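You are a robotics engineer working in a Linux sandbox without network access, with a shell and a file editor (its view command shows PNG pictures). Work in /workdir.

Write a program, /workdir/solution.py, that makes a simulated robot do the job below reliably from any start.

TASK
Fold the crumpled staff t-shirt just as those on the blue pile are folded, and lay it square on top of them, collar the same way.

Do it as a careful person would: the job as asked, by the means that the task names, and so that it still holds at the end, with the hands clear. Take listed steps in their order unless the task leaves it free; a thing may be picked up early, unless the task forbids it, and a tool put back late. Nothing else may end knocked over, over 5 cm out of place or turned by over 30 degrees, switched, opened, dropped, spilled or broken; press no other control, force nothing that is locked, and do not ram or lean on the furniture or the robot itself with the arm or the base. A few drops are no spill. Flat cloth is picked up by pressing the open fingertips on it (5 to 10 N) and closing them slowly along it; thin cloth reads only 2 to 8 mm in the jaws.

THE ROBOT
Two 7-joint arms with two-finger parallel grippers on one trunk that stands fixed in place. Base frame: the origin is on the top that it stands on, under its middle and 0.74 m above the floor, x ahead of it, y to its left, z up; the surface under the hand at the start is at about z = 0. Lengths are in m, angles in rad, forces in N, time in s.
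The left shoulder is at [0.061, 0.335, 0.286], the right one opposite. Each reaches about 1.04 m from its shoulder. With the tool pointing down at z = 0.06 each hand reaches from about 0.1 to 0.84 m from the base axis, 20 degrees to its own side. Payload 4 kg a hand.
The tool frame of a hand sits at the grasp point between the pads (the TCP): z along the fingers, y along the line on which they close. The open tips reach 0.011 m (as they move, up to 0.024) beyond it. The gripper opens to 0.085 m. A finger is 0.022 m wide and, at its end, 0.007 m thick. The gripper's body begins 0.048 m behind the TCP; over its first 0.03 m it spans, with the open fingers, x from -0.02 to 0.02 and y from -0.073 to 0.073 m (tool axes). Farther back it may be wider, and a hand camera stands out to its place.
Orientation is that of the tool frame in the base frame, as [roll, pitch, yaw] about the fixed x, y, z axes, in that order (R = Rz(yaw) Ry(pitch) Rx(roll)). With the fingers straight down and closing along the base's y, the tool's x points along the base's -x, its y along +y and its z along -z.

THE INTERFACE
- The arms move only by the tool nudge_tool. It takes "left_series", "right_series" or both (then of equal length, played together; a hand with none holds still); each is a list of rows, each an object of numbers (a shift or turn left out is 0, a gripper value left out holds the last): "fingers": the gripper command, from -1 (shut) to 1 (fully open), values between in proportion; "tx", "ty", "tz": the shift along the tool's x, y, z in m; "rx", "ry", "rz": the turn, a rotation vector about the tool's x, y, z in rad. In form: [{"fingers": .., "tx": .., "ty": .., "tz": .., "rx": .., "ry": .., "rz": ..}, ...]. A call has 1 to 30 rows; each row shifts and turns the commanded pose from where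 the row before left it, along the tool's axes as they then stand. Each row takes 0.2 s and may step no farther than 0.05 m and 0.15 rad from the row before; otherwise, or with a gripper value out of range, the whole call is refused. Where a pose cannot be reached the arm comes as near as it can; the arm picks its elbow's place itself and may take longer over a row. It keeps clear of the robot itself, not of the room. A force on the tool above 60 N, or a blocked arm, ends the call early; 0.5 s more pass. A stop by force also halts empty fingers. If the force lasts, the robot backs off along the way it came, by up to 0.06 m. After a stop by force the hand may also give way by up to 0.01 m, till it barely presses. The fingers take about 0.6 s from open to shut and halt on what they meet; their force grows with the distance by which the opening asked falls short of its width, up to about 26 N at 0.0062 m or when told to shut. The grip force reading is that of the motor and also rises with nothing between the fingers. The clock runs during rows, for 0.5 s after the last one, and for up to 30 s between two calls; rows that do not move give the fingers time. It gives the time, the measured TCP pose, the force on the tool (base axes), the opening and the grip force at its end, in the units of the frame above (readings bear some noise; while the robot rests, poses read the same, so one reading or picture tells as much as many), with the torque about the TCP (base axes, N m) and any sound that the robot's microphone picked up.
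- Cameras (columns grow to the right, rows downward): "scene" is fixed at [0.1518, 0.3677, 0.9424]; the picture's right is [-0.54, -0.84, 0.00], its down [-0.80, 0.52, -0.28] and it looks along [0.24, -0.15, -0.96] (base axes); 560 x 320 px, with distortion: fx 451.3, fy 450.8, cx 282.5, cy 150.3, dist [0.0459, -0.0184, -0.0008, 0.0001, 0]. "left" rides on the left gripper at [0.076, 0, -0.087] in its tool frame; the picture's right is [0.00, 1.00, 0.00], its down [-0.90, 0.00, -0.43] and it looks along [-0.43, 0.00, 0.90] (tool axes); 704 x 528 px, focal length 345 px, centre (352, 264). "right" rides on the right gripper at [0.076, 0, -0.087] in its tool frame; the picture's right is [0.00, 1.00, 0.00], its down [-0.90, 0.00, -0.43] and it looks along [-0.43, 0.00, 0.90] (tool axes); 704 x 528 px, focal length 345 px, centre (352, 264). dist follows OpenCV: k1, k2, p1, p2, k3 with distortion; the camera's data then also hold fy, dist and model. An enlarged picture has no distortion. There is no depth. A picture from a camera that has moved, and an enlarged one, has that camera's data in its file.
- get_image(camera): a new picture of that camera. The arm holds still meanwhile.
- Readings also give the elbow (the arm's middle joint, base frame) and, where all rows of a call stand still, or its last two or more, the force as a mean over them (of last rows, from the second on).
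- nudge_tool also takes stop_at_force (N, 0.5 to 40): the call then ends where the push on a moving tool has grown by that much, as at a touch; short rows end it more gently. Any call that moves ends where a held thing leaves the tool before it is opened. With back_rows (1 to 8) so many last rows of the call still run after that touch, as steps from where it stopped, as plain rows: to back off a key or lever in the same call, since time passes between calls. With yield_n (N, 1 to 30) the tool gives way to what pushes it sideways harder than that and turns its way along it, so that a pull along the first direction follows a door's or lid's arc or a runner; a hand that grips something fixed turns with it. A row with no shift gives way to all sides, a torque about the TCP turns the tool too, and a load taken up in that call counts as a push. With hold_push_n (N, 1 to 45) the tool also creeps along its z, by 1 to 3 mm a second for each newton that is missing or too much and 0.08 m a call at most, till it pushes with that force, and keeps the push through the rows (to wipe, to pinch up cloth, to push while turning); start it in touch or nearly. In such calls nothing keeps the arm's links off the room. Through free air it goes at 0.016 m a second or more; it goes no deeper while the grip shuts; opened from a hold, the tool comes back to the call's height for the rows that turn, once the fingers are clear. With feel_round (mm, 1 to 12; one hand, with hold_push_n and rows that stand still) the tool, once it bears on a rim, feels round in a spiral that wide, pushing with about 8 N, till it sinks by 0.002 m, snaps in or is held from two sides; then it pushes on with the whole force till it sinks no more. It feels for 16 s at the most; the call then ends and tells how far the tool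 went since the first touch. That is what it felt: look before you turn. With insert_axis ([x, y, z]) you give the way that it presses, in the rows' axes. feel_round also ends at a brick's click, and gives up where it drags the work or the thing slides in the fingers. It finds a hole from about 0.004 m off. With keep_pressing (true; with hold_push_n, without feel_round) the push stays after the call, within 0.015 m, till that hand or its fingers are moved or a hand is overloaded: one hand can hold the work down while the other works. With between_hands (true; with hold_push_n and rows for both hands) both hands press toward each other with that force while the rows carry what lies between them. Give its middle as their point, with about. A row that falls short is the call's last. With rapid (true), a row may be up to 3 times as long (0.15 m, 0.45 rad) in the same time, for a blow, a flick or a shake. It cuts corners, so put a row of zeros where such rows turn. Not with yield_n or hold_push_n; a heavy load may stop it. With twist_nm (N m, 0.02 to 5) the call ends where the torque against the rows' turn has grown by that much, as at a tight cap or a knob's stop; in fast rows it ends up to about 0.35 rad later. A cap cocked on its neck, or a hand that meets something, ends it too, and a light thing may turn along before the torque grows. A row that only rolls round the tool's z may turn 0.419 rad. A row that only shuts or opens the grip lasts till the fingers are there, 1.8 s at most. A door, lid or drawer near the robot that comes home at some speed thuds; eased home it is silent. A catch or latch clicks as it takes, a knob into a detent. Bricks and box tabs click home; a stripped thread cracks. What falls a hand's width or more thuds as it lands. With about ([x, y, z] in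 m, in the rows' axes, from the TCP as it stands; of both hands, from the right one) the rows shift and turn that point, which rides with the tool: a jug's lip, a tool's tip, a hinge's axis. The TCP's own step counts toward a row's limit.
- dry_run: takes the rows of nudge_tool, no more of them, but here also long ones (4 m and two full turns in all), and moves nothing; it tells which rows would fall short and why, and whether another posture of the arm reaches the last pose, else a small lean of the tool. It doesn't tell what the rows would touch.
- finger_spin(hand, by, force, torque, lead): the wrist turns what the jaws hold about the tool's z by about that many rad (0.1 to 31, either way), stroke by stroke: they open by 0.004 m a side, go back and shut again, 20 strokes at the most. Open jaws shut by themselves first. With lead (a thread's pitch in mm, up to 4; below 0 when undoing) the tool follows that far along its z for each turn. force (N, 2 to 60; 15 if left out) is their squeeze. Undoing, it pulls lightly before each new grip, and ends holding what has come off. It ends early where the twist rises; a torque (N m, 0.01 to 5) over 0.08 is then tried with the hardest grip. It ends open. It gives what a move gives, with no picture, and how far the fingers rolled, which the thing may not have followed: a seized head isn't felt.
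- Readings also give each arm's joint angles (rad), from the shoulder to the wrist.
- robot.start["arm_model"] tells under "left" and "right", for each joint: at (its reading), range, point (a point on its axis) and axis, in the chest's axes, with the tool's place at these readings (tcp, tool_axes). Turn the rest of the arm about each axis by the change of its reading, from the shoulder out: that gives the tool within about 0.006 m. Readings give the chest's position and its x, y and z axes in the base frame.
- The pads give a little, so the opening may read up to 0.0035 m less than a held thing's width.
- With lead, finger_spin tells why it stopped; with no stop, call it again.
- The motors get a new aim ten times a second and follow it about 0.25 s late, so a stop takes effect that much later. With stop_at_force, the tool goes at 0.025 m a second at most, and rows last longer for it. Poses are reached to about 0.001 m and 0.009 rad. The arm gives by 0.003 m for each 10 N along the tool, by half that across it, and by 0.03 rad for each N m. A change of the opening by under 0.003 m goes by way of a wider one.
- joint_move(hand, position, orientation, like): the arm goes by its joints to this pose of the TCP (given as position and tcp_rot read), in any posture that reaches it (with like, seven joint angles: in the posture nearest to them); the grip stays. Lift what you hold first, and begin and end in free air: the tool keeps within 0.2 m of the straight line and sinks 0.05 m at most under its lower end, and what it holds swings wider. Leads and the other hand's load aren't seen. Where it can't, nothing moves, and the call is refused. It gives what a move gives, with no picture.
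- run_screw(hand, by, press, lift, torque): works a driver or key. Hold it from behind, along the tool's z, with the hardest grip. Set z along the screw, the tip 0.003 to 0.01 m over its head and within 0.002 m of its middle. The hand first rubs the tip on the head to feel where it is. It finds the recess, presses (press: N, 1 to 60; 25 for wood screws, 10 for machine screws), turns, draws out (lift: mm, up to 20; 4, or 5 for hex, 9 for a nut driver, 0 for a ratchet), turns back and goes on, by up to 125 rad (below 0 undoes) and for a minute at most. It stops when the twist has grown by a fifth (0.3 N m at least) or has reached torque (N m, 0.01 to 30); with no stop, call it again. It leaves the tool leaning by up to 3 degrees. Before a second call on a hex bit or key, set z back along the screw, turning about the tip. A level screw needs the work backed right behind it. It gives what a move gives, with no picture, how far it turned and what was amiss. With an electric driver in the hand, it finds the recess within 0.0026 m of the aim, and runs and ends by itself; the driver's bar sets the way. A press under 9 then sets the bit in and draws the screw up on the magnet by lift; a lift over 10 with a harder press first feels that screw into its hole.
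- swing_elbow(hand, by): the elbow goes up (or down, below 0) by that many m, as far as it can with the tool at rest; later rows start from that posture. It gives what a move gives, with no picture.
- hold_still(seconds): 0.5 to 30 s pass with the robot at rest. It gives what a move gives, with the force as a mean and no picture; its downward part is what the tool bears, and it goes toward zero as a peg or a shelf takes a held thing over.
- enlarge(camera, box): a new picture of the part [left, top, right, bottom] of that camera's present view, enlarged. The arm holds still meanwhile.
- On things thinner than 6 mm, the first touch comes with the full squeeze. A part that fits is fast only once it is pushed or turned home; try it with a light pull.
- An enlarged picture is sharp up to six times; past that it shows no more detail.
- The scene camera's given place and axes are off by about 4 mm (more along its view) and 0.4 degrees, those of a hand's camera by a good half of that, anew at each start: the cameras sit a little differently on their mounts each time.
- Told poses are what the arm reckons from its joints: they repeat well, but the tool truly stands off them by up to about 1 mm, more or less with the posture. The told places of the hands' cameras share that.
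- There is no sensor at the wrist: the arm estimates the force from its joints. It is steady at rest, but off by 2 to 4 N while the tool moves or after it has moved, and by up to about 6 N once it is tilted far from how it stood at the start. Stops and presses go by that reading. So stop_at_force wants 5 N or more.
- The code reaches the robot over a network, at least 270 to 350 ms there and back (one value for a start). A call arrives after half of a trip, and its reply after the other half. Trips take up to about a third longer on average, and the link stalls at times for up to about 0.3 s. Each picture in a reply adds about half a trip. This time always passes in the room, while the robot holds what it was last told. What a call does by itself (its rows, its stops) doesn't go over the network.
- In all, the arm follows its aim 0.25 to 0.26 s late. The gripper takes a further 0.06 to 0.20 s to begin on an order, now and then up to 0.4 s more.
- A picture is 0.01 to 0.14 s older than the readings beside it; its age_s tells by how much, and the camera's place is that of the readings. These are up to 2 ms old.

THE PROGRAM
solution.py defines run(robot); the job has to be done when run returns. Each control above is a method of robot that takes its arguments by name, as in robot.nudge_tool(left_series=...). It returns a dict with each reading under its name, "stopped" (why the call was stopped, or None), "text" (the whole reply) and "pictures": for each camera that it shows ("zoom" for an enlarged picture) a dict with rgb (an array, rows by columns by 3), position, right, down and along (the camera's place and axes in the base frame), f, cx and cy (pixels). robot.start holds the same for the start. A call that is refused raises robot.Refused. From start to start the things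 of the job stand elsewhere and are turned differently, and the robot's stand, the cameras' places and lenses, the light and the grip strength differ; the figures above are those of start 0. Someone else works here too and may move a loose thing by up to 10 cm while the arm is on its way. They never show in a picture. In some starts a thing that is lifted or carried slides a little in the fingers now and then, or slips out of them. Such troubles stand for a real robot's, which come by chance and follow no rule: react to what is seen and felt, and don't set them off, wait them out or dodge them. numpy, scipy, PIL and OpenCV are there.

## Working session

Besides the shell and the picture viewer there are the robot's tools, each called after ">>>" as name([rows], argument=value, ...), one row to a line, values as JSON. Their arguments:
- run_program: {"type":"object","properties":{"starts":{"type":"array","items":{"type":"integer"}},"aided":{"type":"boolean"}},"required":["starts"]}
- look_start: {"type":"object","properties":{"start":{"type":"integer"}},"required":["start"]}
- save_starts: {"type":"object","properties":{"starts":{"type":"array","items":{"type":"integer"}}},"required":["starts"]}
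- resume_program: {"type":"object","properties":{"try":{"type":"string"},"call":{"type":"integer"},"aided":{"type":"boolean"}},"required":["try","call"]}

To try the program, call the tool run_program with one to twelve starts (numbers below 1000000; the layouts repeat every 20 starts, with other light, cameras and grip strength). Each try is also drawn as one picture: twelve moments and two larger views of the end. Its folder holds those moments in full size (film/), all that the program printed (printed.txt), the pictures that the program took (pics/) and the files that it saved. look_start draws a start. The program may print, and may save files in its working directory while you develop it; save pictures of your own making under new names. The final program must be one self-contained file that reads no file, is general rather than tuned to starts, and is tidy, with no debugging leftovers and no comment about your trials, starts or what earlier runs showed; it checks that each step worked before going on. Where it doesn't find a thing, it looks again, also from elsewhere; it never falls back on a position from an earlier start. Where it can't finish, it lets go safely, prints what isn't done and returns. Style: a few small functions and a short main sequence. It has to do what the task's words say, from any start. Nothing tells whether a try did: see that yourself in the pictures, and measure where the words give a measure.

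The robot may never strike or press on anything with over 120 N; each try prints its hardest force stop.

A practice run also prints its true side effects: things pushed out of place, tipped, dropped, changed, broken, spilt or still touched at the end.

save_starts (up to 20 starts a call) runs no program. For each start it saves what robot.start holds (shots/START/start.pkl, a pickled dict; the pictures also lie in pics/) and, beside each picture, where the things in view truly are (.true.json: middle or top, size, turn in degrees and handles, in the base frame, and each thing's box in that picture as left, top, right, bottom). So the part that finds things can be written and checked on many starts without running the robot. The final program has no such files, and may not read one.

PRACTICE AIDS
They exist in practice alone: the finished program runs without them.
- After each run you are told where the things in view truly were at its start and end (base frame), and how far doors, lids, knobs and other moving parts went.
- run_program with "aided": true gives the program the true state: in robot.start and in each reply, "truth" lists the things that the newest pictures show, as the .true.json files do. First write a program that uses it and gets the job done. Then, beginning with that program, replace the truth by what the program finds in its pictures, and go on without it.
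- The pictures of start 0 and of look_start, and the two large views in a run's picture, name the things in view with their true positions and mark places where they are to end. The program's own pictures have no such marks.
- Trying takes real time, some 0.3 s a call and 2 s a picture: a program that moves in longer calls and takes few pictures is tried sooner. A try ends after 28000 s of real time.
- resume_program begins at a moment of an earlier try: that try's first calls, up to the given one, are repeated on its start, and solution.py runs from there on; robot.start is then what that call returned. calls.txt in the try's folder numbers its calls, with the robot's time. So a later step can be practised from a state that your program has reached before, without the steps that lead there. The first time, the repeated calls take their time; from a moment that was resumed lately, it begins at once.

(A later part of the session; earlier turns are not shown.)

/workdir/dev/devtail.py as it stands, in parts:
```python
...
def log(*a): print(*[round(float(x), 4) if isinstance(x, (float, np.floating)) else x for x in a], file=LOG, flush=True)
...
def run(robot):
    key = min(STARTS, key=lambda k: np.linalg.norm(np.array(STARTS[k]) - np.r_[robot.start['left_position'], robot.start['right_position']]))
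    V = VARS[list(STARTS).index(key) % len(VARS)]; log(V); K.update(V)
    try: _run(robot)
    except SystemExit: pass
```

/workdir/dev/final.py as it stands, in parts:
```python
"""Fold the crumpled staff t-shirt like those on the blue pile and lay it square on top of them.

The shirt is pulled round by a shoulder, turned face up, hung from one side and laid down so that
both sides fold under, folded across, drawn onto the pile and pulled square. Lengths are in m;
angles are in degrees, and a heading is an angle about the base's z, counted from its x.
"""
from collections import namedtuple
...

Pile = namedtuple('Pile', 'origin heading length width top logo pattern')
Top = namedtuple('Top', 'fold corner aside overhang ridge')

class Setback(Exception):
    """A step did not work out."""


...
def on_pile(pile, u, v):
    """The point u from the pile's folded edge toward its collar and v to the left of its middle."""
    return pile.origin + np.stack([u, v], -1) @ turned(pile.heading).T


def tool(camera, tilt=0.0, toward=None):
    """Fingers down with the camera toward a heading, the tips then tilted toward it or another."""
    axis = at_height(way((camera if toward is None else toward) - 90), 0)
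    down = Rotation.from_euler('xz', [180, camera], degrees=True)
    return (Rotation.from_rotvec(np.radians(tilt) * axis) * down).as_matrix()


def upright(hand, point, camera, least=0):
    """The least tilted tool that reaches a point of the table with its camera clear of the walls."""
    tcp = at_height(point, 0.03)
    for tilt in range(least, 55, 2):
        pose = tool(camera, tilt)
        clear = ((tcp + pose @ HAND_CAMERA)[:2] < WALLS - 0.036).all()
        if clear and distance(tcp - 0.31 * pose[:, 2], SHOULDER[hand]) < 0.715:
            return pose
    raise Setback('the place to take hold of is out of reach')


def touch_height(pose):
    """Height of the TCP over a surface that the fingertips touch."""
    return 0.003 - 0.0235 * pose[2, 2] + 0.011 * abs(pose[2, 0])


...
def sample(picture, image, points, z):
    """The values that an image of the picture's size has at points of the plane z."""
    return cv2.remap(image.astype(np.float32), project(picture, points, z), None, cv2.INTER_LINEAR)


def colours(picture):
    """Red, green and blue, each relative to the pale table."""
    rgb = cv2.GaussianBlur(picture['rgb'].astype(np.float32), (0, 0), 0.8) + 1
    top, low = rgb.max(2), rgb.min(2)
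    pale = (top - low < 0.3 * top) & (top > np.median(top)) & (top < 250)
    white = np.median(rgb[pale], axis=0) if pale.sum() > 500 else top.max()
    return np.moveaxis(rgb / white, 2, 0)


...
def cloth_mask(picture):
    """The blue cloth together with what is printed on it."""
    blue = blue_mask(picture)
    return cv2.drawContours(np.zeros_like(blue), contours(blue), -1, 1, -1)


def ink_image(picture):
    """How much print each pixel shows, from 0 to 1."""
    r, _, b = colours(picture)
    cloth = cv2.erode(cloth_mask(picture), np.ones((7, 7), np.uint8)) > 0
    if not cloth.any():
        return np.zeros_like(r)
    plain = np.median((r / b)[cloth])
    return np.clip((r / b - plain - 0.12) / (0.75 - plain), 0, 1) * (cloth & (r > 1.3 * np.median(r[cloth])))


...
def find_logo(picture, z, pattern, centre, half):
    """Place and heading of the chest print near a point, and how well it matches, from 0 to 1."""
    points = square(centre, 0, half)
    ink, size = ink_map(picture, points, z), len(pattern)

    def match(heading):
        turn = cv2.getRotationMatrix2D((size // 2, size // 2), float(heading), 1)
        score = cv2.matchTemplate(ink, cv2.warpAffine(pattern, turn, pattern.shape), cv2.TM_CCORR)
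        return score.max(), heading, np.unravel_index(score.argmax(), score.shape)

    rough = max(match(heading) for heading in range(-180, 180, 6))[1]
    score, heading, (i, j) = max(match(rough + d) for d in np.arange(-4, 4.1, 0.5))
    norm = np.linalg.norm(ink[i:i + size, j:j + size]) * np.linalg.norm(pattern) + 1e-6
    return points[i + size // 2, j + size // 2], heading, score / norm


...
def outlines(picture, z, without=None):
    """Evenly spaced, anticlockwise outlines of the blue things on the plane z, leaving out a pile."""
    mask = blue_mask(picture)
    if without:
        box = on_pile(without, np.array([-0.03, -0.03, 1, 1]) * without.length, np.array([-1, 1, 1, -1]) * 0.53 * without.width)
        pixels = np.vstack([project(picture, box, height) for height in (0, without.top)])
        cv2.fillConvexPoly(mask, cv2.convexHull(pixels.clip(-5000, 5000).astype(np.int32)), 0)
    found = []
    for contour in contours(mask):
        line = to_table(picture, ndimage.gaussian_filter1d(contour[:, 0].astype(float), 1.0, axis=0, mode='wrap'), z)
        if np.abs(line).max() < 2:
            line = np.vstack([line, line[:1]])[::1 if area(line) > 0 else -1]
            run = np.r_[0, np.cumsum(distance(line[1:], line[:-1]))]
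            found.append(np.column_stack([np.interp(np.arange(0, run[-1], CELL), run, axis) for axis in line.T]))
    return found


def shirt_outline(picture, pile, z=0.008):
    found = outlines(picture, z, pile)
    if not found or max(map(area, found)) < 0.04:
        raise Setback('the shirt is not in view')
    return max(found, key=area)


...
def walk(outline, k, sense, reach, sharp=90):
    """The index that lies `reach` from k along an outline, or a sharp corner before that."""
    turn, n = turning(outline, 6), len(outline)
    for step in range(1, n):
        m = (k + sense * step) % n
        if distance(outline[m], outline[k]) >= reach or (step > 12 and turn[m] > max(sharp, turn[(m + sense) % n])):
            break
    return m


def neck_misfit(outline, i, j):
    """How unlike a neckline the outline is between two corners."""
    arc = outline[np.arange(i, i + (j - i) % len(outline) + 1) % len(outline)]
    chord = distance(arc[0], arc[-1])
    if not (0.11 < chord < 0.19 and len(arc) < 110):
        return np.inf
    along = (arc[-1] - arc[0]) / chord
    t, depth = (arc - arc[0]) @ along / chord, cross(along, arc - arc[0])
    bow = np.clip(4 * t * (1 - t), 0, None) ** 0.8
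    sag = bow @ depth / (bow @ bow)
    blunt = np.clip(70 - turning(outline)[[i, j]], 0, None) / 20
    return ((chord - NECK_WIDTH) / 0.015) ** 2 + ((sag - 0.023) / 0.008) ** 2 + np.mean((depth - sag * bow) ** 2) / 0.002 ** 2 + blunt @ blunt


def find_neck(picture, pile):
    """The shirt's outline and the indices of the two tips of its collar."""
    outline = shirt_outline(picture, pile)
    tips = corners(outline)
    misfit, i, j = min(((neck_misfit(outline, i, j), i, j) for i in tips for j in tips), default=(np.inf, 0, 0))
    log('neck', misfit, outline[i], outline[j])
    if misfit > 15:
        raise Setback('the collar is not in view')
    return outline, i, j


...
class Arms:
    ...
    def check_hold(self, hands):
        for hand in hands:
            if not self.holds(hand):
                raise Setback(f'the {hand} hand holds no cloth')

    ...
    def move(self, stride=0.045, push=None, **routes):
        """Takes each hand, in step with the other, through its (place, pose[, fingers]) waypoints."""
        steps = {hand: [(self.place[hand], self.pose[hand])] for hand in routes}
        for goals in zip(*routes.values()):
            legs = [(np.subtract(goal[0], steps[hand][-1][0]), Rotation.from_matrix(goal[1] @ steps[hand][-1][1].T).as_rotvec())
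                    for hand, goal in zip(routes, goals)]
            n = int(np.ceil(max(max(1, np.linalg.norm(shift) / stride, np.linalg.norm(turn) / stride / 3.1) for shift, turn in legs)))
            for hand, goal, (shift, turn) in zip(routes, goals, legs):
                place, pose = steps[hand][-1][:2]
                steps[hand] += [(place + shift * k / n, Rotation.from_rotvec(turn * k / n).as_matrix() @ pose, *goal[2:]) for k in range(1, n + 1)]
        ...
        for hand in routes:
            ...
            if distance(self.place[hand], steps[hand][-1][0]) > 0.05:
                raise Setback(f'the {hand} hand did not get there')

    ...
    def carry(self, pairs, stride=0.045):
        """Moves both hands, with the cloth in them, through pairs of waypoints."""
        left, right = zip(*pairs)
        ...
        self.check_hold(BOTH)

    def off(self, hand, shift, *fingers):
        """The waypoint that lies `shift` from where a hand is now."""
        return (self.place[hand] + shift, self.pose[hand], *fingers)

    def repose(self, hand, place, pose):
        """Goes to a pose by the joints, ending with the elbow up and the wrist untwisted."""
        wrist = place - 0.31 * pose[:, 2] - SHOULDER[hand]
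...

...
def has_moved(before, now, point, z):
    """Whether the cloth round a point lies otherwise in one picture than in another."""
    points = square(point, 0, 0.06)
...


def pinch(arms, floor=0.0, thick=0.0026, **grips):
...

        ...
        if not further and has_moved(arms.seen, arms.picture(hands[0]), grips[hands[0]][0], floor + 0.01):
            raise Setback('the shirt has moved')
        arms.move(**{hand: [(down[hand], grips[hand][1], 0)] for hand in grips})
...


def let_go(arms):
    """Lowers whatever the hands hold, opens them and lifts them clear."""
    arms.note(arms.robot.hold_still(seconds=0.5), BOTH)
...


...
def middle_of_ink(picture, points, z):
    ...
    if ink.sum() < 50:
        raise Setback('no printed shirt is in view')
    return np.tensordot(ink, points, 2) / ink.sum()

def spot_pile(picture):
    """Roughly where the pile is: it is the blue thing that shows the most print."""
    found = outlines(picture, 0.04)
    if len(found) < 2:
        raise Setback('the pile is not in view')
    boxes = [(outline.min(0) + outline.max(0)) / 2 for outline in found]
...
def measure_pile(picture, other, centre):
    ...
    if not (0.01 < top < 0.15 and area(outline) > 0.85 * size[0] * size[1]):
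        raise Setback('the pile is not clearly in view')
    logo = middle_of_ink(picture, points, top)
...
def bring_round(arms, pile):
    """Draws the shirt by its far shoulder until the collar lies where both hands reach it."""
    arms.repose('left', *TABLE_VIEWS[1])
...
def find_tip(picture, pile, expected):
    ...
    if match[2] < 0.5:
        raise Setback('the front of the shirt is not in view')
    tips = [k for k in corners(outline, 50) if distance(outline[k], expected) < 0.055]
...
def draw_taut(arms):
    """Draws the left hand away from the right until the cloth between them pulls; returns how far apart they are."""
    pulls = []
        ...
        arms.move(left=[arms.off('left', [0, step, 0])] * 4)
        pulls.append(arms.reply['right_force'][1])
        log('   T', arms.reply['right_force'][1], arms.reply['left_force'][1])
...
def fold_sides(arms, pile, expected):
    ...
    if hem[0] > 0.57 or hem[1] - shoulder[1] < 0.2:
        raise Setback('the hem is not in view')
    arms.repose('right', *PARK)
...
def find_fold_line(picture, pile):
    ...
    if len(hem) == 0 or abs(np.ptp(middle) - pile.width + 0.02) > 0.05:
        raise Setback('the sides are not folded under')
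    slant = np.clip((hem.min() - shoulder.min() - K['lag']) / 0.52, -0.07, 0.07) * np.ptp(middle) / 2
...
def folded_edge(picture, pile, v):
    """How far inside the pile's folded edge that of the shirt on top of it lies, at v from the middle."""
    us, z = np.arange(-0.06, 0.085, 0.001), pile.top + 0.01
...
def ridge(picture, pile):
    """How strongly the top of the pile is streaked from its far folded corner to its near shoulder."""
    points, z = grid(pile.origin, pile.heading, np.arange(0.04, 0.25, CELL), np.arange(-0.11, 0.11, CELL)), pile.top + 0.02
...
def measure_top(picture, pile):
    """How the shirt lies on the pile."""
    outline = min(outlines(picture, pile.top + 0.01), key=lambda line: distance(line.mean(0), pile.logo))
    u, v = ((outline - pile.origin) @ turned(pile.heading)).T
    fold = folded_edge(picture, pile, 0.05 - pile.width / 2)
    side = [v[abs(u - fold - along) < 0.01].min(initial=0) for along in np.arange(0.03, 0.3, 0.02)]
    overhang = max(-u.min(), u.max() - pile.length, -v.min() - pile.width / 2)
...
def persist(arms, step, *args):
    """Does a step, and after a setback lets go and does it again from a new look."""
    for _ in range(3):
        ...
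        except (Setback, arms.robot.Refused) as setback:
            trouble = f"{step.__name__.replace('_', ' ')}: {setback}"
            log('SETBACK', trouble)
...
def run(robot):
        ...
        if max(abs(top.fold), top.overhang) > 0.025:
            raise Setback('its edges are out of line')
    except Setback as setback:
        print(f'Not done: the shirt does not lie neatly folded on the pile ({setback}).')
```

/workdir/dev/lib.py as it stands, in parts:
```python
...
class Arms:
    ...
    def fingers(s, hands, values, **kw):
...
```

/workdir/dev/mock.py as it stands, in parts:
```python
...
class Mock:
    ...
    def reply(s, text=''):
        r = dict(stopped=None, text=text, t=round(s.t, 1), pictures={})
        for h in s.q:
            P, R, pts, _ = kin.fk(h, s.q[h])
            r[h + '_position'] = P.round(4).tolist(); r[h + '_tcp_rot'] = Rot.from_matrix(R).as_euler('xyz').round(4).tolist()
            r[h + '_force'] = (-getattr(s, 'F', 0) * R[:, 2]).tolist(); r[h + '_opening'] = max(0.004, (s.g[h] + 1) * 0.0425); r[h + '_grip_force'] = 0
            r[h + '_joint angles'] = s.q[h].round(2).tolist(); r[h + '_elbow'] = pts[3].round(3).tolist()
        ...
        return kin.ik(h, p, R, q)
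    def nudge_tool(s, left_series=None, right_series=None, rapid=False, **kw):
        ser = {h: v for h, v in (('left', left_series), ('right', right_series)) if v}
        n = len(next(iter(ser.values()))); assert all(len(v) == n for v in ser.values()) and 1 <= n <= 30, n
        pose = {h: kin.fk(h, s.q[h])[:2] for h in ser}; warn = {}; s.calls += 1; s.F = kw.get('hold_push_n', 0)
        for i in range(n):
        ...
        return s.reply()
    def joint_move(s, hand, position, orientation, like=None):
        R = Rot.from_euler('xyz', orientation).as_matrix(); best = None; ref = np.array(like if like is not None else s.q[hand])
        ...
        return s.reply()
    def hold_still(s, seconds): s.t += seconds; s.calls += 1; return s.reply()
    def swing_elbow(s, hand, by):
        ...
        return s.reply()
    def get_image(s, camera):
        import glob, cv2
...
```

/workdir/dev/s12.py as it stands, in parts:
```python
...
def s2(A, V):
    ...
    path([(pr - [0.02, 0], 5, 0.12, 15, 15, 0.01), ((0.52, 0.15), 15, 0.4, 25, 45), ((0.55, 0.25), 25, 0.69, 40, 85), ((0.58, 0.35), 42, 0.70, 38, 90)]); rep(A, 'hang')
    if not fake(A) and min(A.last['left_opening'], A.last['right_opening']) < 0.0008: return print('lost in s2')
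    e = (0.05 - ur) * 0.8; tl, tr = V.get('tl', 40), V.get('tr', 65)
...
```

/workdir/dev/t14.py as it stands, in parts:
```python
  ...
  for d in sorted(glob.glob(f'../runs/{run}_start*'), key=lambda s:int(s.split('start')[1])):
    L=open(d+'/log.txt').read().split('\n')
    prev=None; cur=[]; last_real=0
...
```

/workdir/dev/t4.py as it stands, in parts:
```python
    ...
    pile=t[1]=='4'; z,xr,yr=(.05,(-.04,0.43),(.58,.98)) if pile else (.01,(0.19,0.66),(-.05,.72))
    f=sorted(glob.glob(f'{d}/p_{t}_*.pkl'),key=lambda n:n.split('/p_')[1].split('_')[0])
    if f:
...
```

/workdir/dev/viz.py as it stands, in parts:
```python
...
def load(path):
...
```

```bash
cd /workdir/dev; cp final.py old/final_028.py; cat > clean.py <<'E'
"""Fold the crumpled staff t-shirt like those on the blue pile and lay it square on top of them.

The shirt is drawn round by a shoulder, turned face up, hung from one side and laid down so that
both sides fold under, folded across, drawn onto the pile and slid square. Lengths are in m and
angles in degrees; a heading is an angle about the base's z, counted from its x.
"""
from collections import namedtuple
from contextlib import suppress

import cv2
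import numpy as np
from scipy import ndimage
from scipy.spatial.transform import Rotation

BOTH = ('left', 'right')
SHOULDER = {'left': np.array([0.061, 0.335, 0.286]), 'right': np.array([0.061, -0.335, 0.286])}
HAND_CAMERA = np.array([0.076, 0, -0.087])
WALLS = np.array([0.645, 0.945])    # x and y of the walls behind the table
CELL = 0.002                        # step of outlines and of maps of the table
NECK_WIDTH = 0.152                  # between the tips of the collar
STRIP_X, STRIP_Y = 0.32, 0.02       # where the shirt's near shoulder is laid when its sides are folded
TOLERANCE = 0.025                   # between the shirt's edges and the pile's

Pile = namedtuple('Pile', 'origin heading length width top logo pattern')
Lie = namedtuple('Lie', 'fold corner aside overhang ridge')


class Setback(Exception):
    """A step did not work out."""


# Geometry

def way(heading):
    return np.array([np.cos(np.radians(heading)), np.sin(np.radians(heading))])


def heading_of(v):
    return float(np.degrees(np.arctan2(v[1], v[0])))


def turned(heading):
    return np.column_stack([way(heading), way(heading + 90)])


def nearest_turn(heading, to, period=180):
    return (heading - to + period / 2) % period - period / 2 + to


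def at_height(point, z):
    return np.array([point[0], point[1], z], float)


def distance(a, b):
    return np.linalg.norm(np.subtract(a, b), axis=-1)


def cross(a, b):
    return a[..., 0] * b[..., 1] - a[..., 1] * b[..., 0]


def on_pile(pile, u, v):
    """The point u from the pile's folded edge toward its collar and v to the left of its middle."""
    return pile.origin + np.stack([u, v], -1) @ turned(pile.heading).T


def tool(camera, tilt=0.0, toward=None):
    """Fingers down with the camera toward a heading, the tips then tilted toward it or another."""
    axis = at_height(way((camera if toward is None else toward) - 90), 0)
    down = Rotation.from_euler('xz', [180, camera], degrees=True)
    return (Rotation.from_rotvec(np.radians(tilt) * axis) * down).as_matrix()


def wrist_from_shoulder(hand, place, pose):
    return place - 0.31 * pose[:, 2] - SHOULDER[hand]


def upright(hand, point, camera, least=0):
    """The least tilted tool that reaches a point of the table with its camera clear of the walls."""
    tcp = at_height(point, 0.03)
    for tilt in range(least, 55, 2):
        pose = tool(camera, tilt)
        clear = ((tcp + pose @ HAND_CAMERA)[:2] < WALLS - 0.036).all()
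        if clear and np.linalg.norm(wrist_from_shoulder(hand, tcp, pose)) < 0.715:
            return pose
    raise Setback('the place to take hold of is out of reach')


def touch_height(pose):
    """Height of the TCP over a surface that the fingertips touch."""
    return 0.003 - 0.0235 * pose[2, 2] + 0.011 * abs(pose[2, 0])


def views_over(centre):
    return [(at_height(centre + [ahead, -0.057], 0.39), tool(90, 12)) for ahead in (0, 0.1)]


PARK = ((0.46, -0.08, 0.3), tool(35))
TABLE_VIEWS = [((0.48, 0.32, 0.46), tool(0, 3)), ((0.48, 0.44, 0.44), tool(0, 3)), ((0.44, 0.24, 0.4), tool(0, 12))]


# Pictures

def project(picture, points, z):
    d = np.concatenate([points, np.full(points.shape[:-1] + (1,), z)], -1) - picture['position']
    flat = np.stack([d @ picture['right'], d @ picture['down']], -1) / np.maximum(d @ picture['along'], 1e-6)[..., None]
    return (flat * picture['f'] + [picture['cx'] - 0.5, picture['cy'] - 0.5]).astype(np.float32)


def to_table(picture, pixels, z):
    flat = (pixels + 0.5 - [picture['cx'], picture['cy']]) / picture['f']
    rays = picture['along'] + flat[:, :1] * picture['right'] + flat[:, 1:] * picture['down']
    return (picture['position'] + rays * (z - picture['position'][2]) / np.minimum(rays[:, 2:], -1e-6))[:, :2]


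def grid(origin, heading, us, vs):
    return origin + np.stack(np.meshgrid(us, vs, indexing='ij'), -1) @ turned(heading).T


def square(centre, heading, half):
    ticks = np.arange(-round(half / CELL), round(half / CELL) + 1) * CELL
    return grid(centre, heading, ticks, ticks)


def sample(picture, image, points, z):
    """The values that an image of the picture's size has at points of the plane z."""
    return cv2.remap(image.astype(np.float32), project(picture, points, z), None, cv2.INTER_LINEAR)


def colours(picture):
    """Red, green and blue, each relative to the pale table."""
    rgb = cv2.GaussianBlur(picture['rgb'].astype(np.float32), (0, 0), 0.8) + 1
    top, low = rgb.max(2), rgb.min(2)
    pale = (top - low < 0.3 * top) & (top > np.median(top)) & (top < 250)
    white = np.median(rgb[pale], axis=0) if pale.sum() > 500 else top.max()
    return np.moveaxis(rgb / white, 2, 0)


def blue_mask(picture):
    r, g, b = colours(picture)
    blue = ((b - r) / (r + g + b + 0.05) > 0.14) & (b - g > 0.25 * (b - r))
    return cv2.morphologyEx(blue.astype(np.uint8), cv2.MORPH_OPEN, np.ones((2, 2), np.uint8))


def contours(mask):
    found = cv2.findContours(mask, cv2.RETR_EXTERNAL, cv2.CHAIN_APPROX_NONE)[0]
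    return [c for c in found if cv2.contourArea(c) > 1500]


def cloth_mask(picture):
    """The blue cloth together with what is printed on it."""
    blue = blue_mask(picture)
    return cv2.drawContours(np.zeros_like(blue), contours(blue), -1, 1, -1)


def ink_image(picture):
    """How much print each pixel shows, from 0 to 1."""
    r, _, b = colours(picture)
    cloth = cv2.erode(cloth_mask(picture), np.ones((7, 7), np.uint8)) > 0
    if not cloth.any():
        return np.zeros_like(r)
    plain = np.median((r / b)[cloth])
    return np.clip((r / b - plain - 0.12) / (0.75 - plain), 0, 1) * (cloth & (r > 1.3 * np.median(r[cloth])))


def ink_map(picture, points, z):
    return cv2.GaussianBlur(sample(picture, ink_image(picture), points, z), (0, 0), 2.0)


def ink_nearby(picture, points, z):
    return sample(picture, ndimage.maximum_filter(ink_image(picture), 9), points, z)


def middle_of_ink(picture, points, z):
    ink = ink_map(picture, points, z)
    if ink.sum() < 50:
        raise Setback('no printed shirt is in view')
    return np.tensordot(ink, points, 2) / ink.sum()


def find_logo(picture, z, pattern, centre, half):
    """Place and heading of the chest print near a point, and how well it matches, from 0 to 1."""
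    points = square(centre, 0, half)
    ink, size = ink_map(picture, points, z), len(pattern)

    def match(heading):
        turn = cv2.getRotationMatrix2D((size // 2, size // 2), float(heading), 1)
        score = cv2.matchTemplate(ink, cv2.warpAffine(pattern, turn, pattern.shape), cv2.TM_CCORR)
        return score.max(), heading, np.unravel_index(score.argmax(), score.shape)

    rough = max(match(heading) for heading in range(-180, 180, 6))[1]
    score, heading, (i, j) = max(match(rough + d) for d in np.arange(-4, 4.1, 0.5))
    norm = np.linalg.norm(ink[i:i + size, j:j + size]) * np.linalg.norm(pattern) + 1e-6
    return points[i + size // 2, j + size // 2], heading, score / norm


def has_moved(before, now, point, z):
    """Whether the cloth round a point lies otherwise in one picture than in another."""
    points = square(point, 0, 0.06)
    clear = [sample(p, colours(p).max(0) > 0.25, points, z) > 0.99 for p in (before, now)]
    cloth = [sample(p, cloth_mask(p), points, z)[clear[0] & clear[1]] > 0.5 for p in (before, now)]
    return len(cloth[0]) > 500 and np.mean(cloth[0] != cloth[1]) > 0.35


# Outlines

def area(outline):
    return cross(outline, np.roll(outline, -1, 0)).sum() / 2


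def outlines(picture, z, pile=None):
    """Evenly spaced, anticlockwise outlines of the blue things on the plane z, leaving out a pile."""
    mask, found = blue_mask(picture), []
    if pile:
        box = on_pile(pile, np.array([-0.03, -0.03, 1, 1]) * pile.length, np.array([-1, 1, 1, -1]) * 0.53 * pile.width)
        pixels = np.vstack([project(picture, box, height) for height in (0, pile.top)])
        cv2.fillConvexPoly(mask, cv2.convexHull(pixels.clip(-5000, 5000).astype(np.int32)), 0)
    for contour in contours(mask):
        line = to_table(picture, ndimage.gaussian_filter1d(contour[:, 0].astype(float), 1.0, axis=0, mode='wrap'), z)
        if np.abs(line).max() < 2:
            line = np.vstack([line, line[:1]])[::1 if area(line) > 0 else -1]
            run = np.r_[0, np.cumsum(distance(line[1:], line[:-1]))]
            found.append(np.column_stack([np.interp(np.arange(0, run[-1], CELL), run, axis) for axis in line.T]))
    if not found:
        raise Setback('no blue cloth is in view')
    return found


def outline_at(picture, z, point):
    return min(outlines(picture, z), key=lambda line: distance(line.mean(0), point))


def shirt_outline(picture, pile, z=0.008):
    outline = max(outlines(picture, z, pile), key=area)
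    if area(outline) < 0.04:
        raise Setback('the shirt is not in view')
    return outline


def turning(outline, span=7):
    back, ahead = outline - np.roll(outline, span, 0), np.roll(outline, -span, 0) - outline
    return np.degrees(np.arctan2(cross(back, ahead), (back * ahead).sum(1)))


def corners(outline, least=35):
    turn = turning(outline)
    return np.flatnonzero((turn > least) & (turn == ndimage.maximum_filter1d(turn, 15, mode='wrap')))


def inward(outline, k, span=8):
    return way(heading_of(outline[(k + span) % len(outline)] - outline[k - span]) + 90)


def walk(outline, k, sense, reach, sharp=90):
    """The index that lies `reach` from k along an outline, or a sharp corner before that."""
    turn, n = turning(outline, 6), len(outline)
    for step in range(1, n):
        m = (k + sense * step) % n
        if distance(outline[m], outline[k]) >= reach or (step > 12 and turn[m] > max(sharp, turn[(m + sense) % n])):
            break
    return m


# Finding the pile

def spot_pile(picture):
    """Roughly where the pile is: it is the blue thing that shows the most print."""
    centres = [(outline.min(0) + outline.max(0)) / 2 for outline in outlines(picture, 0.04)]
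    if len(centres) < 2:
        raise Setback('the pile is not in view')
    return max(centres, key=lambda centre: ink_map(picture, square(centre, 0, 0.1), 0.04).sum())


def measure_pile(picture, other, centre):
    """Height, edges and print of the pile, from two pictures taken over it. Its collar end is the narrower."""
    points = square(centre, 0, 0.14)
    low, high = (middle_of_ink(picture, points, z) - middle_of_ink(other, points, z) for z in (0.02, 0.06))
    top = 0.02 + 0.04 * (low @ (low - high)) / ((low - high) @ (low - high))
    outline = outline_at(picture, top, centre)
    middle, size, heading = cv2.minAreaRect(outline.astype(np.float32))
    if not (0.01 < top < 0.15 and area(outline) > 0.85 * size[0] * size[1]):
        raise Setback('the pile is not clearly in view')
    heading += 90 * (size[1] > size[0])
    u, v = ((outline - middle) @ turned(heading)).T
    if np.ptp(v[u > u.max() - 0.01]) > np.ptp(v[u < u.min() + 0.01]):
        heading += 180
    logo = middle_of_ink(picture, points, top)
    pattern = ink_map(picture, square(logo, heading, 0.1), top)
    return Pile(middle - way(heading) * max(size) / 2, heading, max(size), min(size), top, logo, pattern)


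def find_pile_again(picture, pile):
    logo, heading, match = find_logo(picture, pile.top, pile.pattern, pile.logo, 0.24)
    if match < 0.8:
        raise Setback('the pile is not in view')
    origin = logo + turned(heading - pile.heading) @ (pile.origin - pile.logo)
    return pile._replace(origin=origin, heading=heading, logo=logo)


def pile_views(pile):
    return views_over(on_pile(pile, pile.length / 2, 0))


# Finding the parts of the shirt

def neck_misfit(outline, i, j):
    """How unlike a neckline the outline is between two corners."""
    arc = outline[np.arange(i, i + (j - i) % len(outline) + 1) % len(outline)]
    chord = distance(arc[0], arc[-1])
    if not (0.11 < chord < 0.19 and len(arc) < 110):
        return np.inf
    along = (arc[-1] - arc[0]) / chord
    t, depth = (arc - arc[0]) @ along / chord, cross(along, arc - arc[0])
    bow = np.clip(4 * t * (1 - t), 0, None) ** 0.8
    sag = bow @ depth / (bow @ bow)
    blunt = np.clip(70 - turning(outline)[[i, j]], 0, None) / 20
    errors = np.r_[(chord - NECK_WIDTH) / 0.015, (sag - 0.023) / 0.008, blunt]
    return errors @ errors + np.mean(((depth - sag * bow) / 0.002) ** 2)


def find_neck(picture, pile):
    """The shirt's outline and the indices of the two tips of its collar."""
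    outline = shirt_outline(picture, pile)
    tips = corners(outline)
    misfit, i, j = min(((neck_misfit(outline, i, j), i, j) for i in tips for j in tips), default=(np.inf, 0, 0))
    if misfit > 15:
        raise Setback('the collar is not in view')
    return outline, i, j


def find_side_grips(picture, pile, laid):
    """Where the near side is to fold, on the shirt lying face up: a (point, heading inward) at shoulder and hem.

    `laid` is where the near tip of the collar was put down; it stands in for a tip that is rolled in.
    """
    outline = shirt_outline(picture, pile)
    if find_logo(picture, 0.012, pile.pattern, outline.mean(0), 0.25)[2] < 0.5:
        raise Setback('the front of the shirt is not in view')
    off = distance(outline, laid)
    tip = min((k for k in corners(outline, 50) if off[k] < 0.055), key=lambda k: off[k], default=off.argmin())
    seam = outline[walk(outline, tip, -1, 0.064)]
    down = heading_of(way(heading_of(seam - outline[tip]) - 68) + way(75))
    k = walk(outline, np.argmax(outline @ way(115)), -1, 0.095)
    shoulder, hem = seam + 0.02 * way(down), outline[k] + 0.022 * inward(outline, k)
    if hem[0] > 0.57 or hem[1] - shoulder[1] < 0.2:
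        raise Setback('the hem is not in view')
    return (shoulder, down), (hem, heading_of(inward(outline, k, 12)))


def find_fold_line(picture, pile):
    """Where to hold the strip, at its near and far side, so that its hem end comes under its collar end."""
    x, y = shirt_outline(picture, pile, 0.012).T
    line, margin = y.min() + pile.length + 0.008, 0.025
    shoulder, middle, hem = (x[abs(y - at) < 0.015] for at in (y.min() + 0.08, line, y.min() + 0.6))
    if len(hem) == 0 or abs(np.ptp(middle) - pile.width + 0.02) > 0.05:
        raise Setback('the sides are not folded under')
    slant = np.clip((hem.min() - shoulder.min() - 0.015) / 0.52, -0.07, 0.07) * np.ptp(middle) / 2
    return np.array([middle.min() + margin, line + slant]), np.array([middle.max() - margin, line - slant])


def folded_edge(picture, pile, v):
    """How far inside the pile's folded edge that of the shirt on top of it lies, at v from the middle."""
    us, z = np.arange(-0.06, 0.085, 0.001), pile.top + 0.01
    points = grid(pile.origin, pile.heading, us, v + np.arange(-0.03, 0.03, 0.001))
    depth = np.cumsum(sample(picture, cloth_mask(picture), points, z) > 0.5, 0)
    outer = us[np.argmax(depth > 0, 0)].mean()
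    light = np.log(sample(picture, picture['rgb'][..., 1:].sum(2), points, z) + 10)
    step = ndimage.gaussian_filter(light, (0.8, 2), order=(1, 0)) * (depth > 4) * (ink_nearby(picture, points, z) < 0.1)
    step = np.clip(step - ndimage.median_filter(step, (15, 1)), -0.01, 0.02)
    i, j = np.indices(step.shape)
    lines = np.max([ndimage.map_coordinates(step, [i + slope * (j - j.mean()), j], order=1).mean(1)
                    for slope in np.arange(-0.35, 0.15, 0.02)], 0)
    sharp = np.flatnonzero((lines > 0.0135) & (lines == ndimage.maximum_filter1d(lines, 9)))
    return us[sharp[0]] if len(sharp) and outer > -0.008 else outer


def ridge(picture, pile):
    """How strongly the top of the pile is streaked from its far folded corner to its near shoulder."""
    points = grid(pile.origin, pile.heading, np.arange(0.04, 0.25, CELL), np.arange(-0.11, 0.11, CELL))
    plain = 1.0 * (ink_nearby(picture, points, pile.top + 0.02) < 0.03)
    light = np.log(sample(picture, colours(picture)[2], points, pile.top + 0.02) + 0.02)
    du, dv = np.gradient(ndimage.gaussian_filter(light * plain, 1.5) / (ndimage.gaussian_filter(plain, 1.5) + 1e-4))
    return 1e4 * np.mean((du * dv)[ndimage.minimum_filter(plain, 5) > 0])


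def measure_lie(picture, pile):
    """How the shirt lies on the pile.

    `fold` and `corner` are the u and v of its near folded corner, `aside` is how far its near side
    stands over the pile's, and `overhang` the most that any edge clear of the wall does.
    """
    u, v = ((outline_at(picture, pile.top + 0.01, pile.logo) - pile.origin) @ turned(pile.heading)).T
    fold = folded_edge(picture, pile, 0.05 - pile.width / 2)
    side = [v[abs(u - fold - along) < 0.01].min(initial=0) for along in np.arange(0.03, 0.3, 0.02)]
    overhang = max(-u.min(), u.max() - pile.length, -v.min() - pile.width / 2)
    return Lie(fold, side[0], -np.median(side[6:]) - pile.width / 2, overhang, ridge(picture, pile))


# Motion

class Arms:
    """Moves the hands through waypoints (place, pose[, fingers]) given in the base frame."""

    def __init__(self, robot):
        self.robot, self.place, self.pose, self.seen = robot, {}, {}, None
        self.note(robot.start, BOTH)

    def note(self, reply, hands):
        self.reply = reply
        for hand in hands:
            self.place[hand] = np.array(reply[hand + '_position'], float)
            self.pose[hand] = Rotation.from_euler('xyz', reply[hand + '_tcp_rot']).as_matrix()

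    def call(self, control, **arguments):
        try:
            return getattr(self.robot, control)(**arguments)
        except self.robot.Refused as refusal:
            raise Setback(str(refusal)) from refusal

    def picture(self, hand):
        return self.call('get_image', camera=hand)['pictures'][hand]

    def holds(self, hand, thick=0.0007):
        return thick < self.reply[hand + '_opening'] < 0.015

    def check_hold(self, hands):
        for hand in hands:
            if not self.holds(hand):
                raise Setback(f'the {hand} hand holds no cloth')

    def push(self, hand):
        return -np.dot(self.reply[hand + '_force'], self.pose[hand][:, 2])

    def off(self, hand, shift, *fingers):
        """The waypoint that lies `shift` from where a hand is now."""
        return (self.place[hand] + shift, self.pose[hand], *fingers)

    def rows(self, hand, steps):
        place, pose, rows = self.place[hand], self.pose[hand], []
        for to, turn, *fingers in steps:
            values = [*pose.T @ (to - place), *Rotation.from_matrix(pose.T @ turn).as_rotvec(), *fingers]
            rows.append(dict(zip(('tx', 'ty', 'tz', 'rx', 'ry', 'rz', 'fingers'), map(float, values))))
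            place, pose = to, turn
        return rows

    def divide(self, routes, stride):
        """Cuts the hands' routes into as many steps for one as for the other, none longer than the stride."""
        steps = {hand: [self.off(hand, 0)] for hand in routes}
        for goals in zip(*routes.values()):
            starts = [steps[hand][-1][:2] for hand in routes]
            shifts = [goal[0] - place for goal, (place, _) in zip(goals, starts)]
            turns = [Rotation.from_matrix(goal[1] @ pose.T).as_rotvec() for goal, (_, pose) in zip(goals, starts)]
            n = max(1, int(np.ceil(max(distance(shifts, 0).max(), distance(turns, 0).max() / 3.1) / stride)))
            for hand, goal, (place, pose), shift, turn in zip(routes, goals, starts, shifts, turns):
                steps[hand] += [(place + f * shift, Rotation.from_rotvec(f * turn).as_matrix() @ pose, *goal[2:])
                                for f in np.arange(1, n + 1) / n]
        return {hand: steps[hand][1:] for hand in routes}

    def move(self, stride=0.045, push=None, **routes):
        """Takes each hand through its waypoints, if asked pressing with a force all the way."""
        steps, options = self.divide(routes, stride), {'hold_push_n': push} if push else {}
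        n = max(map(len, steps.values()))
        for part in np.array_split(range(n), -(-n // 18)):
            series = {hand + '_series': self.rows(hand, [steps[hand][i] for i in part]) for hand in steps}
            self.note(self.call('nudge_tool', **series, **options), steps)
            if self.reply['stopped']:
                raise Setback(self.reply['stopped'])
        for hand in steps:
            if distance(self.place[hand], steps[hand][-1][0]) > 0.05:
                raise Setback(f'the {hand} hand did not get there')

    def carry(self, stride, *pairs):
        """Moves both hands, with the cloth in them, through pairs of waypoints."""
        left, right = zip(*pairs)
        self.move(stride, left=left, right=right)
        self.check_hold(BOTH)

    def repose(self, hand, place, pose):
        """Goes to a pose by the joints, ending with the elbow up and the wrist untwisted."""
        swing = float(np.radians(heading_of(wrist_from_shoulder(hand, place, pose))))
        like = [-swing if hand == 'left' else swing, 0.3, 0, 1.6, 0, 1.2, 0]
        orientation = Rotation.from_matrix(pose).as_euler('xyz').tolist()
        self.note(self.call('joint_move', hand=hand, position=list(place), orientation=orientation, like=like), [hand])


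def look(arms, views, find, *args):
    """Looks with the left hand from one view after another until `find` makes out what it is after."""
    if distance(arms.place['right'], PARK[0]) > 0.02:
        arms.move(right=[arms.off('right', [0, 0, 0.06]), PARK])
    for place, pose in views:
        arms.move(left=[arms.off('left', [0, 0, 0.06 * (arms.place['left'][2] < 0.25)]), (place, pose, 1)])
        arms.seen = arms.picture('left')
        try:
            return find(arms.seen, *args)
        except Setback as setback:
            trouble = setback
    raise trouble


def press_and_shut(arms, hands):
    """Presses the open fingertips on the cloth, allowing for the error of the force reading, and shuts them."""
    push = 6.5 + float(np.clip(np.mean([arms.push(hand) for hand in hands]), 0, 3))
    for _ in range(4):
        arms.move(push=push, **{hand: [arms.off(hand, 0)] * 3 for hand in hands})
        if min(map(arms.push, hands)) > push - 2:
            break
    for series in (0, -1 / 3), (-2 / 3, -1):
        arms.move(push=push, **{hand: [arms.off(hand, 0, fingers) for fingers in series] for hand in hands})


def pinch(arms, floor=0.0, thick=0.0026, **grips):
    """Pinches up the cloth at each hand's (point, pose, heading inward), and further in if it gets too little."""
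    hands = list(grips)
    for further in (0, 0.005, 0.012):
        down = {hand: (at_height(point + further * way(onward), floor + touch_height(pose) - 0.002)
                       - 0.006 * pose[:, 2], pose) for hand, (point, pose, onward) in grips.items() if hand in hands}
        if further:
            arms.move(**{hand: [arms.off(hand, 0, 0)] for hand in hands})
        above = [0, 0, 0.03 if further else 0.1]
        arms.move(**{hand: [(place + above, pose, 0)] for hand, (place, pose) in down.items()})
        if not further and has_moved(arms.seen, arms.picture('left'), grips['left'][0], floor + 0.01):
            raise Setback('the shirt has moved')
        arms.move(**{hand: [(place, pose, 0)] for hand, (place, pose) in down.items()})
        press_and_shut(arms, hands)
        hands = [hand for hand in hands if not arms.holds(hand, thick)]
        if not hands:
            break
    arms.check_hold(grips)


def draw_taut(arms):
    """Draws the left hand away from the right until the cloth between them pulls; returns how far apart they are."""
    pulls = []
    for step in [0] + [0.01] * 8:
        arms.move(left=[arms.off('left', [0, step, 0])] * 4)
        pulls.append(arms.reply['right_force'][1])
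        if pulls[-1] > min(pulls) + 1.7:
            break
    return arms.place['left'][1] - arms.place['right'][1]


def slip_out(arms, hand, fingers):
    """Waypoints that open a hand a little and draw it back from the cloth along its fingers."""
    return [arms.off(hand, 0, fingers), arms.off(hand, [0, 0, 0.02] - 0.05 * arms.pose[hand][:, 2], -0.3)]


def slide(arms, pile, pose, fingers, place, shift):
    """Briefly presses the fingertips on the shirt on the pile and slides it along, both in the pile's axes."""
    down = at_height(on_pile(pile, *place), pile.top + 0.015 + touch_height(pose))
    arms.move(left=[(down + [0, 0, 0.06], pose, fingers), (down, pose)])
    push = 6 + float(np.clip(arms.push('left'), 0, 2.5))
    along = arms.off('left', at_height(turned(pile.heading) @ shift, 0))
    arms.move(0.004, push, left=[arms.off('left', 0)] * 4 + [along])
    arms.move(left=[arms.off('left', -0.04 * pose[:, 2])])


def let_go(arms):
    """Lowers whatever the hands hold, opens them and lifts them clear."""
    with suppress(Setback):
        arms.note(arms.call('hold_still', seconds=0.5), BOTH)
        holding = [hand for hand in BOTH if arms.holds(hand)]
        if holding:
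            arms.move(**{hand: [arms.off(hand, [0, 0, min(0, 0.11 - arms.place[hand][2])])] for hand in holding})
    with suppress(Setback):
        rise = {hand: [0, 0, max(0, 0.2 - arms.place[hand][2])] for hand in BOTH}
        arms.move(**{hand: [arms.off(hand, 0, -0.4)] * 2 + [arms.off(hand, rise[hand])] for hand in BOTH})


# The steps of the job

def survey_pile(arms):
    """Finds and measures the pile, which is the pattern for the fold."""
    arms.repose('right', *PARK)
    arms.repose('left', *TABLE_VIEWS[1])
    centre = look(arms, TABLE_VIEWS[1::-1], spot_pile)
    over, beside = views_over(centre)
    return look(arms, [over], measure_pile, look(arms, [beside], dict), centre)


def bring_round(arms, pile):
    """Draws the shirt by its far shoulder until the collar lies where both hands reach it."""
    arms.repose('left', *TABLE_VIEWS[1])
    outline, i, j = look(arms, TABLE_VIEWS[1:] + TABLE_VIEWS[:1], find_neck, pile)
    heading = heading_of(outline[i] - outline[j]) + 26
    point = outline[walk(outline, i, -1, 0.07, 45)] + turned(heading) @ [-0.022, -0.008]
    pose, end = upright('left', point, heading, 16), upright('left', (0.55, 0), heading - 50, 10)
    pinch(arms, left=(point, pose, heading + 180))
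    arms.move(0.035, left=[(at_height(point - 0.012, 0.08), pose), ((0.55, 0.05, 0.06), end),
                           ((0.55, 0.03, touch_height(end) + 0.006), end)])
    arms.check_hold(['left'])
    arms.move(left=[arms.off('left', 0, -0.2)])


def turn_over(arms, pile):
    """Lifts the shirt by its shoulders and lays it down face up; returns where the near collar tip was laid."""
    outline, i, j = look(arms, TABLE_VIEWS, find_neck, pile)
    k = walk(outline, j, 1, 0.125, 80)
    left, left_heading = outline[k] + 0.005 * inward(outline, k), heading_of(-inward(outline, k, 12))
    right_heading = heading_of(outline[j] - outline[i]) - 115
    right = outline[i] + turned(right_heading) @ [-0.018, -0.04]
    arms.repose('right', *PARK)
    pinch(arms, left=(left, upright('left', left, left_heading), left_heading + 180),
          right=(right, upright('right', right, right_heading), right_heading + 180))

    def pair(point, heading, z, left_tilt, right_tilt, rise=0.015):
        return ((at_height(point + distance(left, right) * way(heading + 90), z), tool(heading, left_tilt)),
                (at_height(point, z + rise), tool(heading, right_tilt)))

    arms.carry(0.045, pair(right - [0.02, 0], 5, 0.12, 15, 15, 0.005), pair((0.52, 0.15), 15, 0.4, 25, 45))
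    arms.carry(0.045, pair((0.55, 0.25), 25, 0.69, 40, 85), pair((0.58, 0.35), 42, 0.7, 38, 90))
    arms.carry(0.04, pair((0.58, 0.35), 45, 0.66, 32, 88), pair((0.55, 0.14), 58, 0.42, 15, 75),
               pair((0.575, 0.26), 58, 0.25, -5, 65, 0.01))
    arms.carry(0.028, pair((0.574, 0.17), 66, 0.15, 12, 62, 0), pair((0.573, 0.09), 74, 0.045, 40, 60, 0),
               pair((0.572, 0.06), 74, 0.032, 45, 58, 0))
    laid, back = arms.place['left'][:2] + 0.128 * way(-44), at_height(-0.03 * way(72), 0.005)
    arms.move(**{hand: [arms.off(hand, 0, -0.1), arms.off(hand, back), (arms.place[hand] + back + [0, 0, 0.09], pose)]
                 for hand, pose in zip(BOTH, (tool(40, 10), tool(60, 40)))})
    return laid


def fold_sides(arms, pile, laid):
    """Hangs the shirt from its near fold line and lays it down so that both sides fold under into a strip."""
    (shoulder, down), (hem, up) = look(arms, TABLE_VIEWS, find_side_grips, pile, laid)
    arms.repose('right', *PARK)
    pinch(arms, left=(hem, tool(nearest_turn(up, 60)), up), right=(shoulder, tool(nearest_turn(down, 70)), down))

    def pair(span, left, right, left_tilt, right_tilt, toward, ease=0):
        return (((left[0], STRIP_Y + span - 0.002 * ease, left[1]), tool(90, left_tilt, 0)),
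                ((right[0], STRIP_Y + 0.006 * ease, right[1]), tool(90, right_tilt, toward)))

    arms.carry(0.045, [arms.off(hand, [0, 0, 0.06]) for hand in BOTH],
               pair(0.52, (0.42, 0.3), (0.42, 0.3), 15, 20, 40), pair(0.56, (0.42, 0.57), (0.42, 0.57), 32, 45, 40))
    span = draw_taut(arms)
    xl, xr, wl, wr = STRIP_X + 0.016, STRIP_X, pile.width - 0.02, pile.width - 0.007
    arms.carry(0.035, pair(span, (xl + 0.045, wl + 0.265), (xr + 0.06, wr + 0.265), 28, 40, 40),
               pair(span, (xl + wl - 0.02, wl), (xr + wr - 0.02, wr), 35, 35, 20))
    arms.carry(0.035, pair(span, (xl + 0.02, 0.075), (xr + 0.02, 0.055), 25, 25, 0, 0.6),
               pair(span, (xl, 0.065), (xr, 0.045), 25, 25, 0, 1.5))
    arms.move(**{hand: [arms.off(hand, 0, -0.4), arms.off(hand, [-0.02, 0, 0.03])] for hand in BOTH})


def fold_across(arms, pile):
    """Lifts the strip at its fold line so that the hem folds under, and leaves it in the left hand by the pile."""
    near, far = look(arms, TABLE_VIEWS, find_fold_line, pile)
    (x, y), span, tilt = near, distance(near, far), 20 + 400 * max(0, far[0] - 0.56)
    arms.repose('right', *PARK)
    arms.repose('left', (0.48, 0.4, 0.35), tool(0, 10))
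    pinch(arms, 0.004, 0.0031, left=(far, tool(0, tilt), 180), right=(near, upright('right', near, 30, 10), 0))

    def pair(point, heading, z):
        left = tool(heading, tilt + 3 - min(heading, 40) / 4, heading - np.interp(point[1], [0.1, 0.4], [30, 0]))
        lean = np.interp(point[1], [0.28, 0.4, 0.56], [15, 22, 50])
        right = tool(max(heading, 15), lean, min(75 + 0.6 * heading, 92))
        return (at_height(point + span * way(heading), z), left), (at_height(point, z), right)

    arms.carry(0.035, pair((x, y - 0.03), 0, 0.07), pair((x, y - 0.16), 0, 0.225), pair((x, y - 0.25), 0, 0.225))
    arms.carry(0.035, pair((x, 0.28), 0, 0.225), pair((x, 0.38), 0, 0.225), pair((x, 0.55), 0, 0.085))
    arms.carry(0.025, pair((x - 0.06, 0.55), 12, 0.085), pair((0.228, 0.55), 36, 0.085), pair((0.225, 0.55), 42, 0.085))
    away = [((0.35, 0.42, 0.15), tool(60, 35, 90), 1), ((0.44, 0.2, 0.3), tool(50, 20)), PARK]
    arms.move(right=slip_out(arms, 'right', -0.4) + away)


def draw_onto_pile(arms, pile):
    """Draws the folded shirt by the corner in the left hand onto the pile, along a bow that swings it into line."""
    start, goal = arms.place['left'][:2], on_pile(pile, 0.018, pile.width / 2 - 0.031)
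    bow = 0.053 * way(heading_of(goal - start) - 90)
    arms.move(0.025, left=[(at_height(start + f * (goal - start) + 4 * f * (1 - f) * bow, pile.top + 0.062),
                            tool(42 + 48 * f, 15 + 31 * f * f, 42 + 58 * f)) for f in np.linspace(0, 1, 8)[1:]])
    arms.check_hold(['left'])
    above = (at_height(on_pile(pile, 0.09, 0), pile.top + 0.18), tool(90, 15), 1)
    arms.move(left=slip_out(arms, 'left', -0.5) + [above])


def fold_onto_pile(arms, pile):
    fold_across(arms, pile)
    draw_onto_pile(arms, pile)


def square_up(arms, pile):
    """Slides the shirt into line with the pile and draws out any ridge, as long as that makes nothing worse."""
    lie = look(arms, pile_views(pile), measure_lie, pile)
    limit = lie.overhang + 0.005
    for _ in range(3):
        if lie.fold < -0.018:
            slide(arms, pile, tool(90, 15), 0.2, (lie.fold + 0.25, 0), (-lie.fold, 0))
        elif lie.fold < -0.005 or lie.overhang > limit:
            break
        elif lie.aside > 0.017:
            place = (lie.fold + 0.21, pile.width / 2 - 0.048 - lie.aside)
            slide(arms, pile, tool(120, 32), 0.2, place, (0, lie.aside - 0.004))
        elif lie.fold > 0.016 or lie.ridge > 2:
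            place = (lie.fold + 0.038, max(lie.corner + 0.035, 0.025 - pile.width / 2))
            slide(arms, pile, tool(90, 15, 135), -0.4, place, (-np.clip(lie.fold, 0.012, 0.06), 0))
        else:
            break
        lie = look(arms, pile_views(pile), measure_lie, pile)
    return lie


def persist(arms, step, *args):
    """Does a step, and after a setback lets go and does it again from a new look."""
    for _ in range(3):
        try:
            return step(arms, *args)
        except Setback as setback:
            trouble = f"{step.__name__.replace('_', ' ')}: {setback}"
            let_go(arms)
    raise Setback(trouble)


def run(robot):
    arms = Arms(robot)
    try:
        pile = persist(arms, survey_pile)
        persist(arms, bring_round, pile)
        laid = persist(arms, turn_over, pile)
        persist(arms, fold_sides, pile, laid)
        pile = persist(arms, look, pile_views(pile), find_pile_again, pile)
        persist(arms, fold_onto_pile, pile)
        lie = persist(arms, square_up, pile)
        if max(abs(lie.fold), lie.overhang) > TOLERANCE:
            raise Setback('its edges are out of line')
    except Setback as setback:
        print(f'Not done: the shirt does not lie neatly folded on the pile ({setback}).')
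E
awk 'length>120' clean.py; wc -l clean.py
cat > replay.py <<'E'
"""Feeds the pictures of a recorded try to two versions on the kinematic mock and compares their calls."""
import sys, re, pickle, glob, numpy as np, warnings, io, contextlib
warnings.simplefilter('ignore')
import mock
def calls(src, d, start):
    tags = re.findall(r'^  pic (\S+)', open(d + '/log.txt').read(), re.M)
    class M(mock.Mock):
        out = []
        def get_image(s, camera):
            t = tags.pop(0) if len(tags) > 1 else tags[0]
            r = s.reply(); r['pictures'] = {camera: pickle.load(open(glob.glob(f'{d}/p_{t}_*.pkl')[0], 'rb'))['pic']}; s.out.append(('img', t)); return r
        def nudge_tool(s, **k):
            r = super().nudge_tool(**k)
            s.out.append(('nudge', [len(k.get(h + '_series', [])) for h in ('left', 'right')], k.get('hold_push_n'), np.r_[r['left_position'], r['right_position'], r['left_opening'], r['right_opening']])); return r
        def joint_move(s, **k):
            np.random.seed(0); r = super().joint_move(**k); s.out.append(('joint', np.round(k['like'], 3).tolist())); return r
    ns = {'log': lambda *a: None}; exec(src, ns); m = M(start)
    with contextlib.redirect_stdout(io.StringIO()): ns['run'](m)
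    return m.out
for start in sys.argv[3:]:
    d = f'/workdir/runs/028_start{start}'
    a, b = (calls(open(f).read(), d, int(start)) for f in sys.argv[1:3])
    for n, (x, y) in enumerate(zip(a, b)):
        if x[:3] != y[:3] or (x[0] == 'nudge' and np.abs(x[3] - y[3]).max() > 0.0006):
            print(start, 'differs at', n, 'of', len(a), len(b), 'last pic', [c[1] for c in a[:n] if c[0] == 'img'][-1], x, y); break
    else: print(start, 'same', len(a), len(b))
E
python3 replay.py final.py clean.py 92 96 98 102
```

```text
724 clean.py
92 differs at 79 of 85 84 last pic v4 ('nudge', [9, 0], None, array([ 0.0707,  0.6949,  0.0697,  0.46  , -0.08  ,  0.3   ,  0.0255,
        0.085 ])) ('nudge', [9, 0], None, array([ 0.0707,  0.6949,  0.0717,  0.46  , -0.08  ,  0.3   ,  0.0255,
        0.085 ]))
96 same 79 79
98 differs at 79 of 97 84 last pic v4 ('nudge', [9, 0], None, array([ 0.0742,  0.6875,  0.0732,  0.46  , -0.08  ,  0.3   ,  0.0255,
        0.085 ])) ('nudge', [9, 0], None, array([ 0.0742,  0.6875,  0.0752,  0.46  , -0.08  ,  0.3   ,  0.0255,
        0.085 ]))
102 differs at 79 of 85 84 last pic v4 ('nudge', [9, 0], None, array([ 0.0793,  0.6907,  0.0693,  0.46  , -0.08  ,  0.3   ,  0.0255,
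        0.085 ])) ('nudge', [9, 0], None, array([ 0.0793,  0.6907,  0.0713,  0.46  , -0.08  ,  0.3   ,  0.0255,
        0.085 ]))
```

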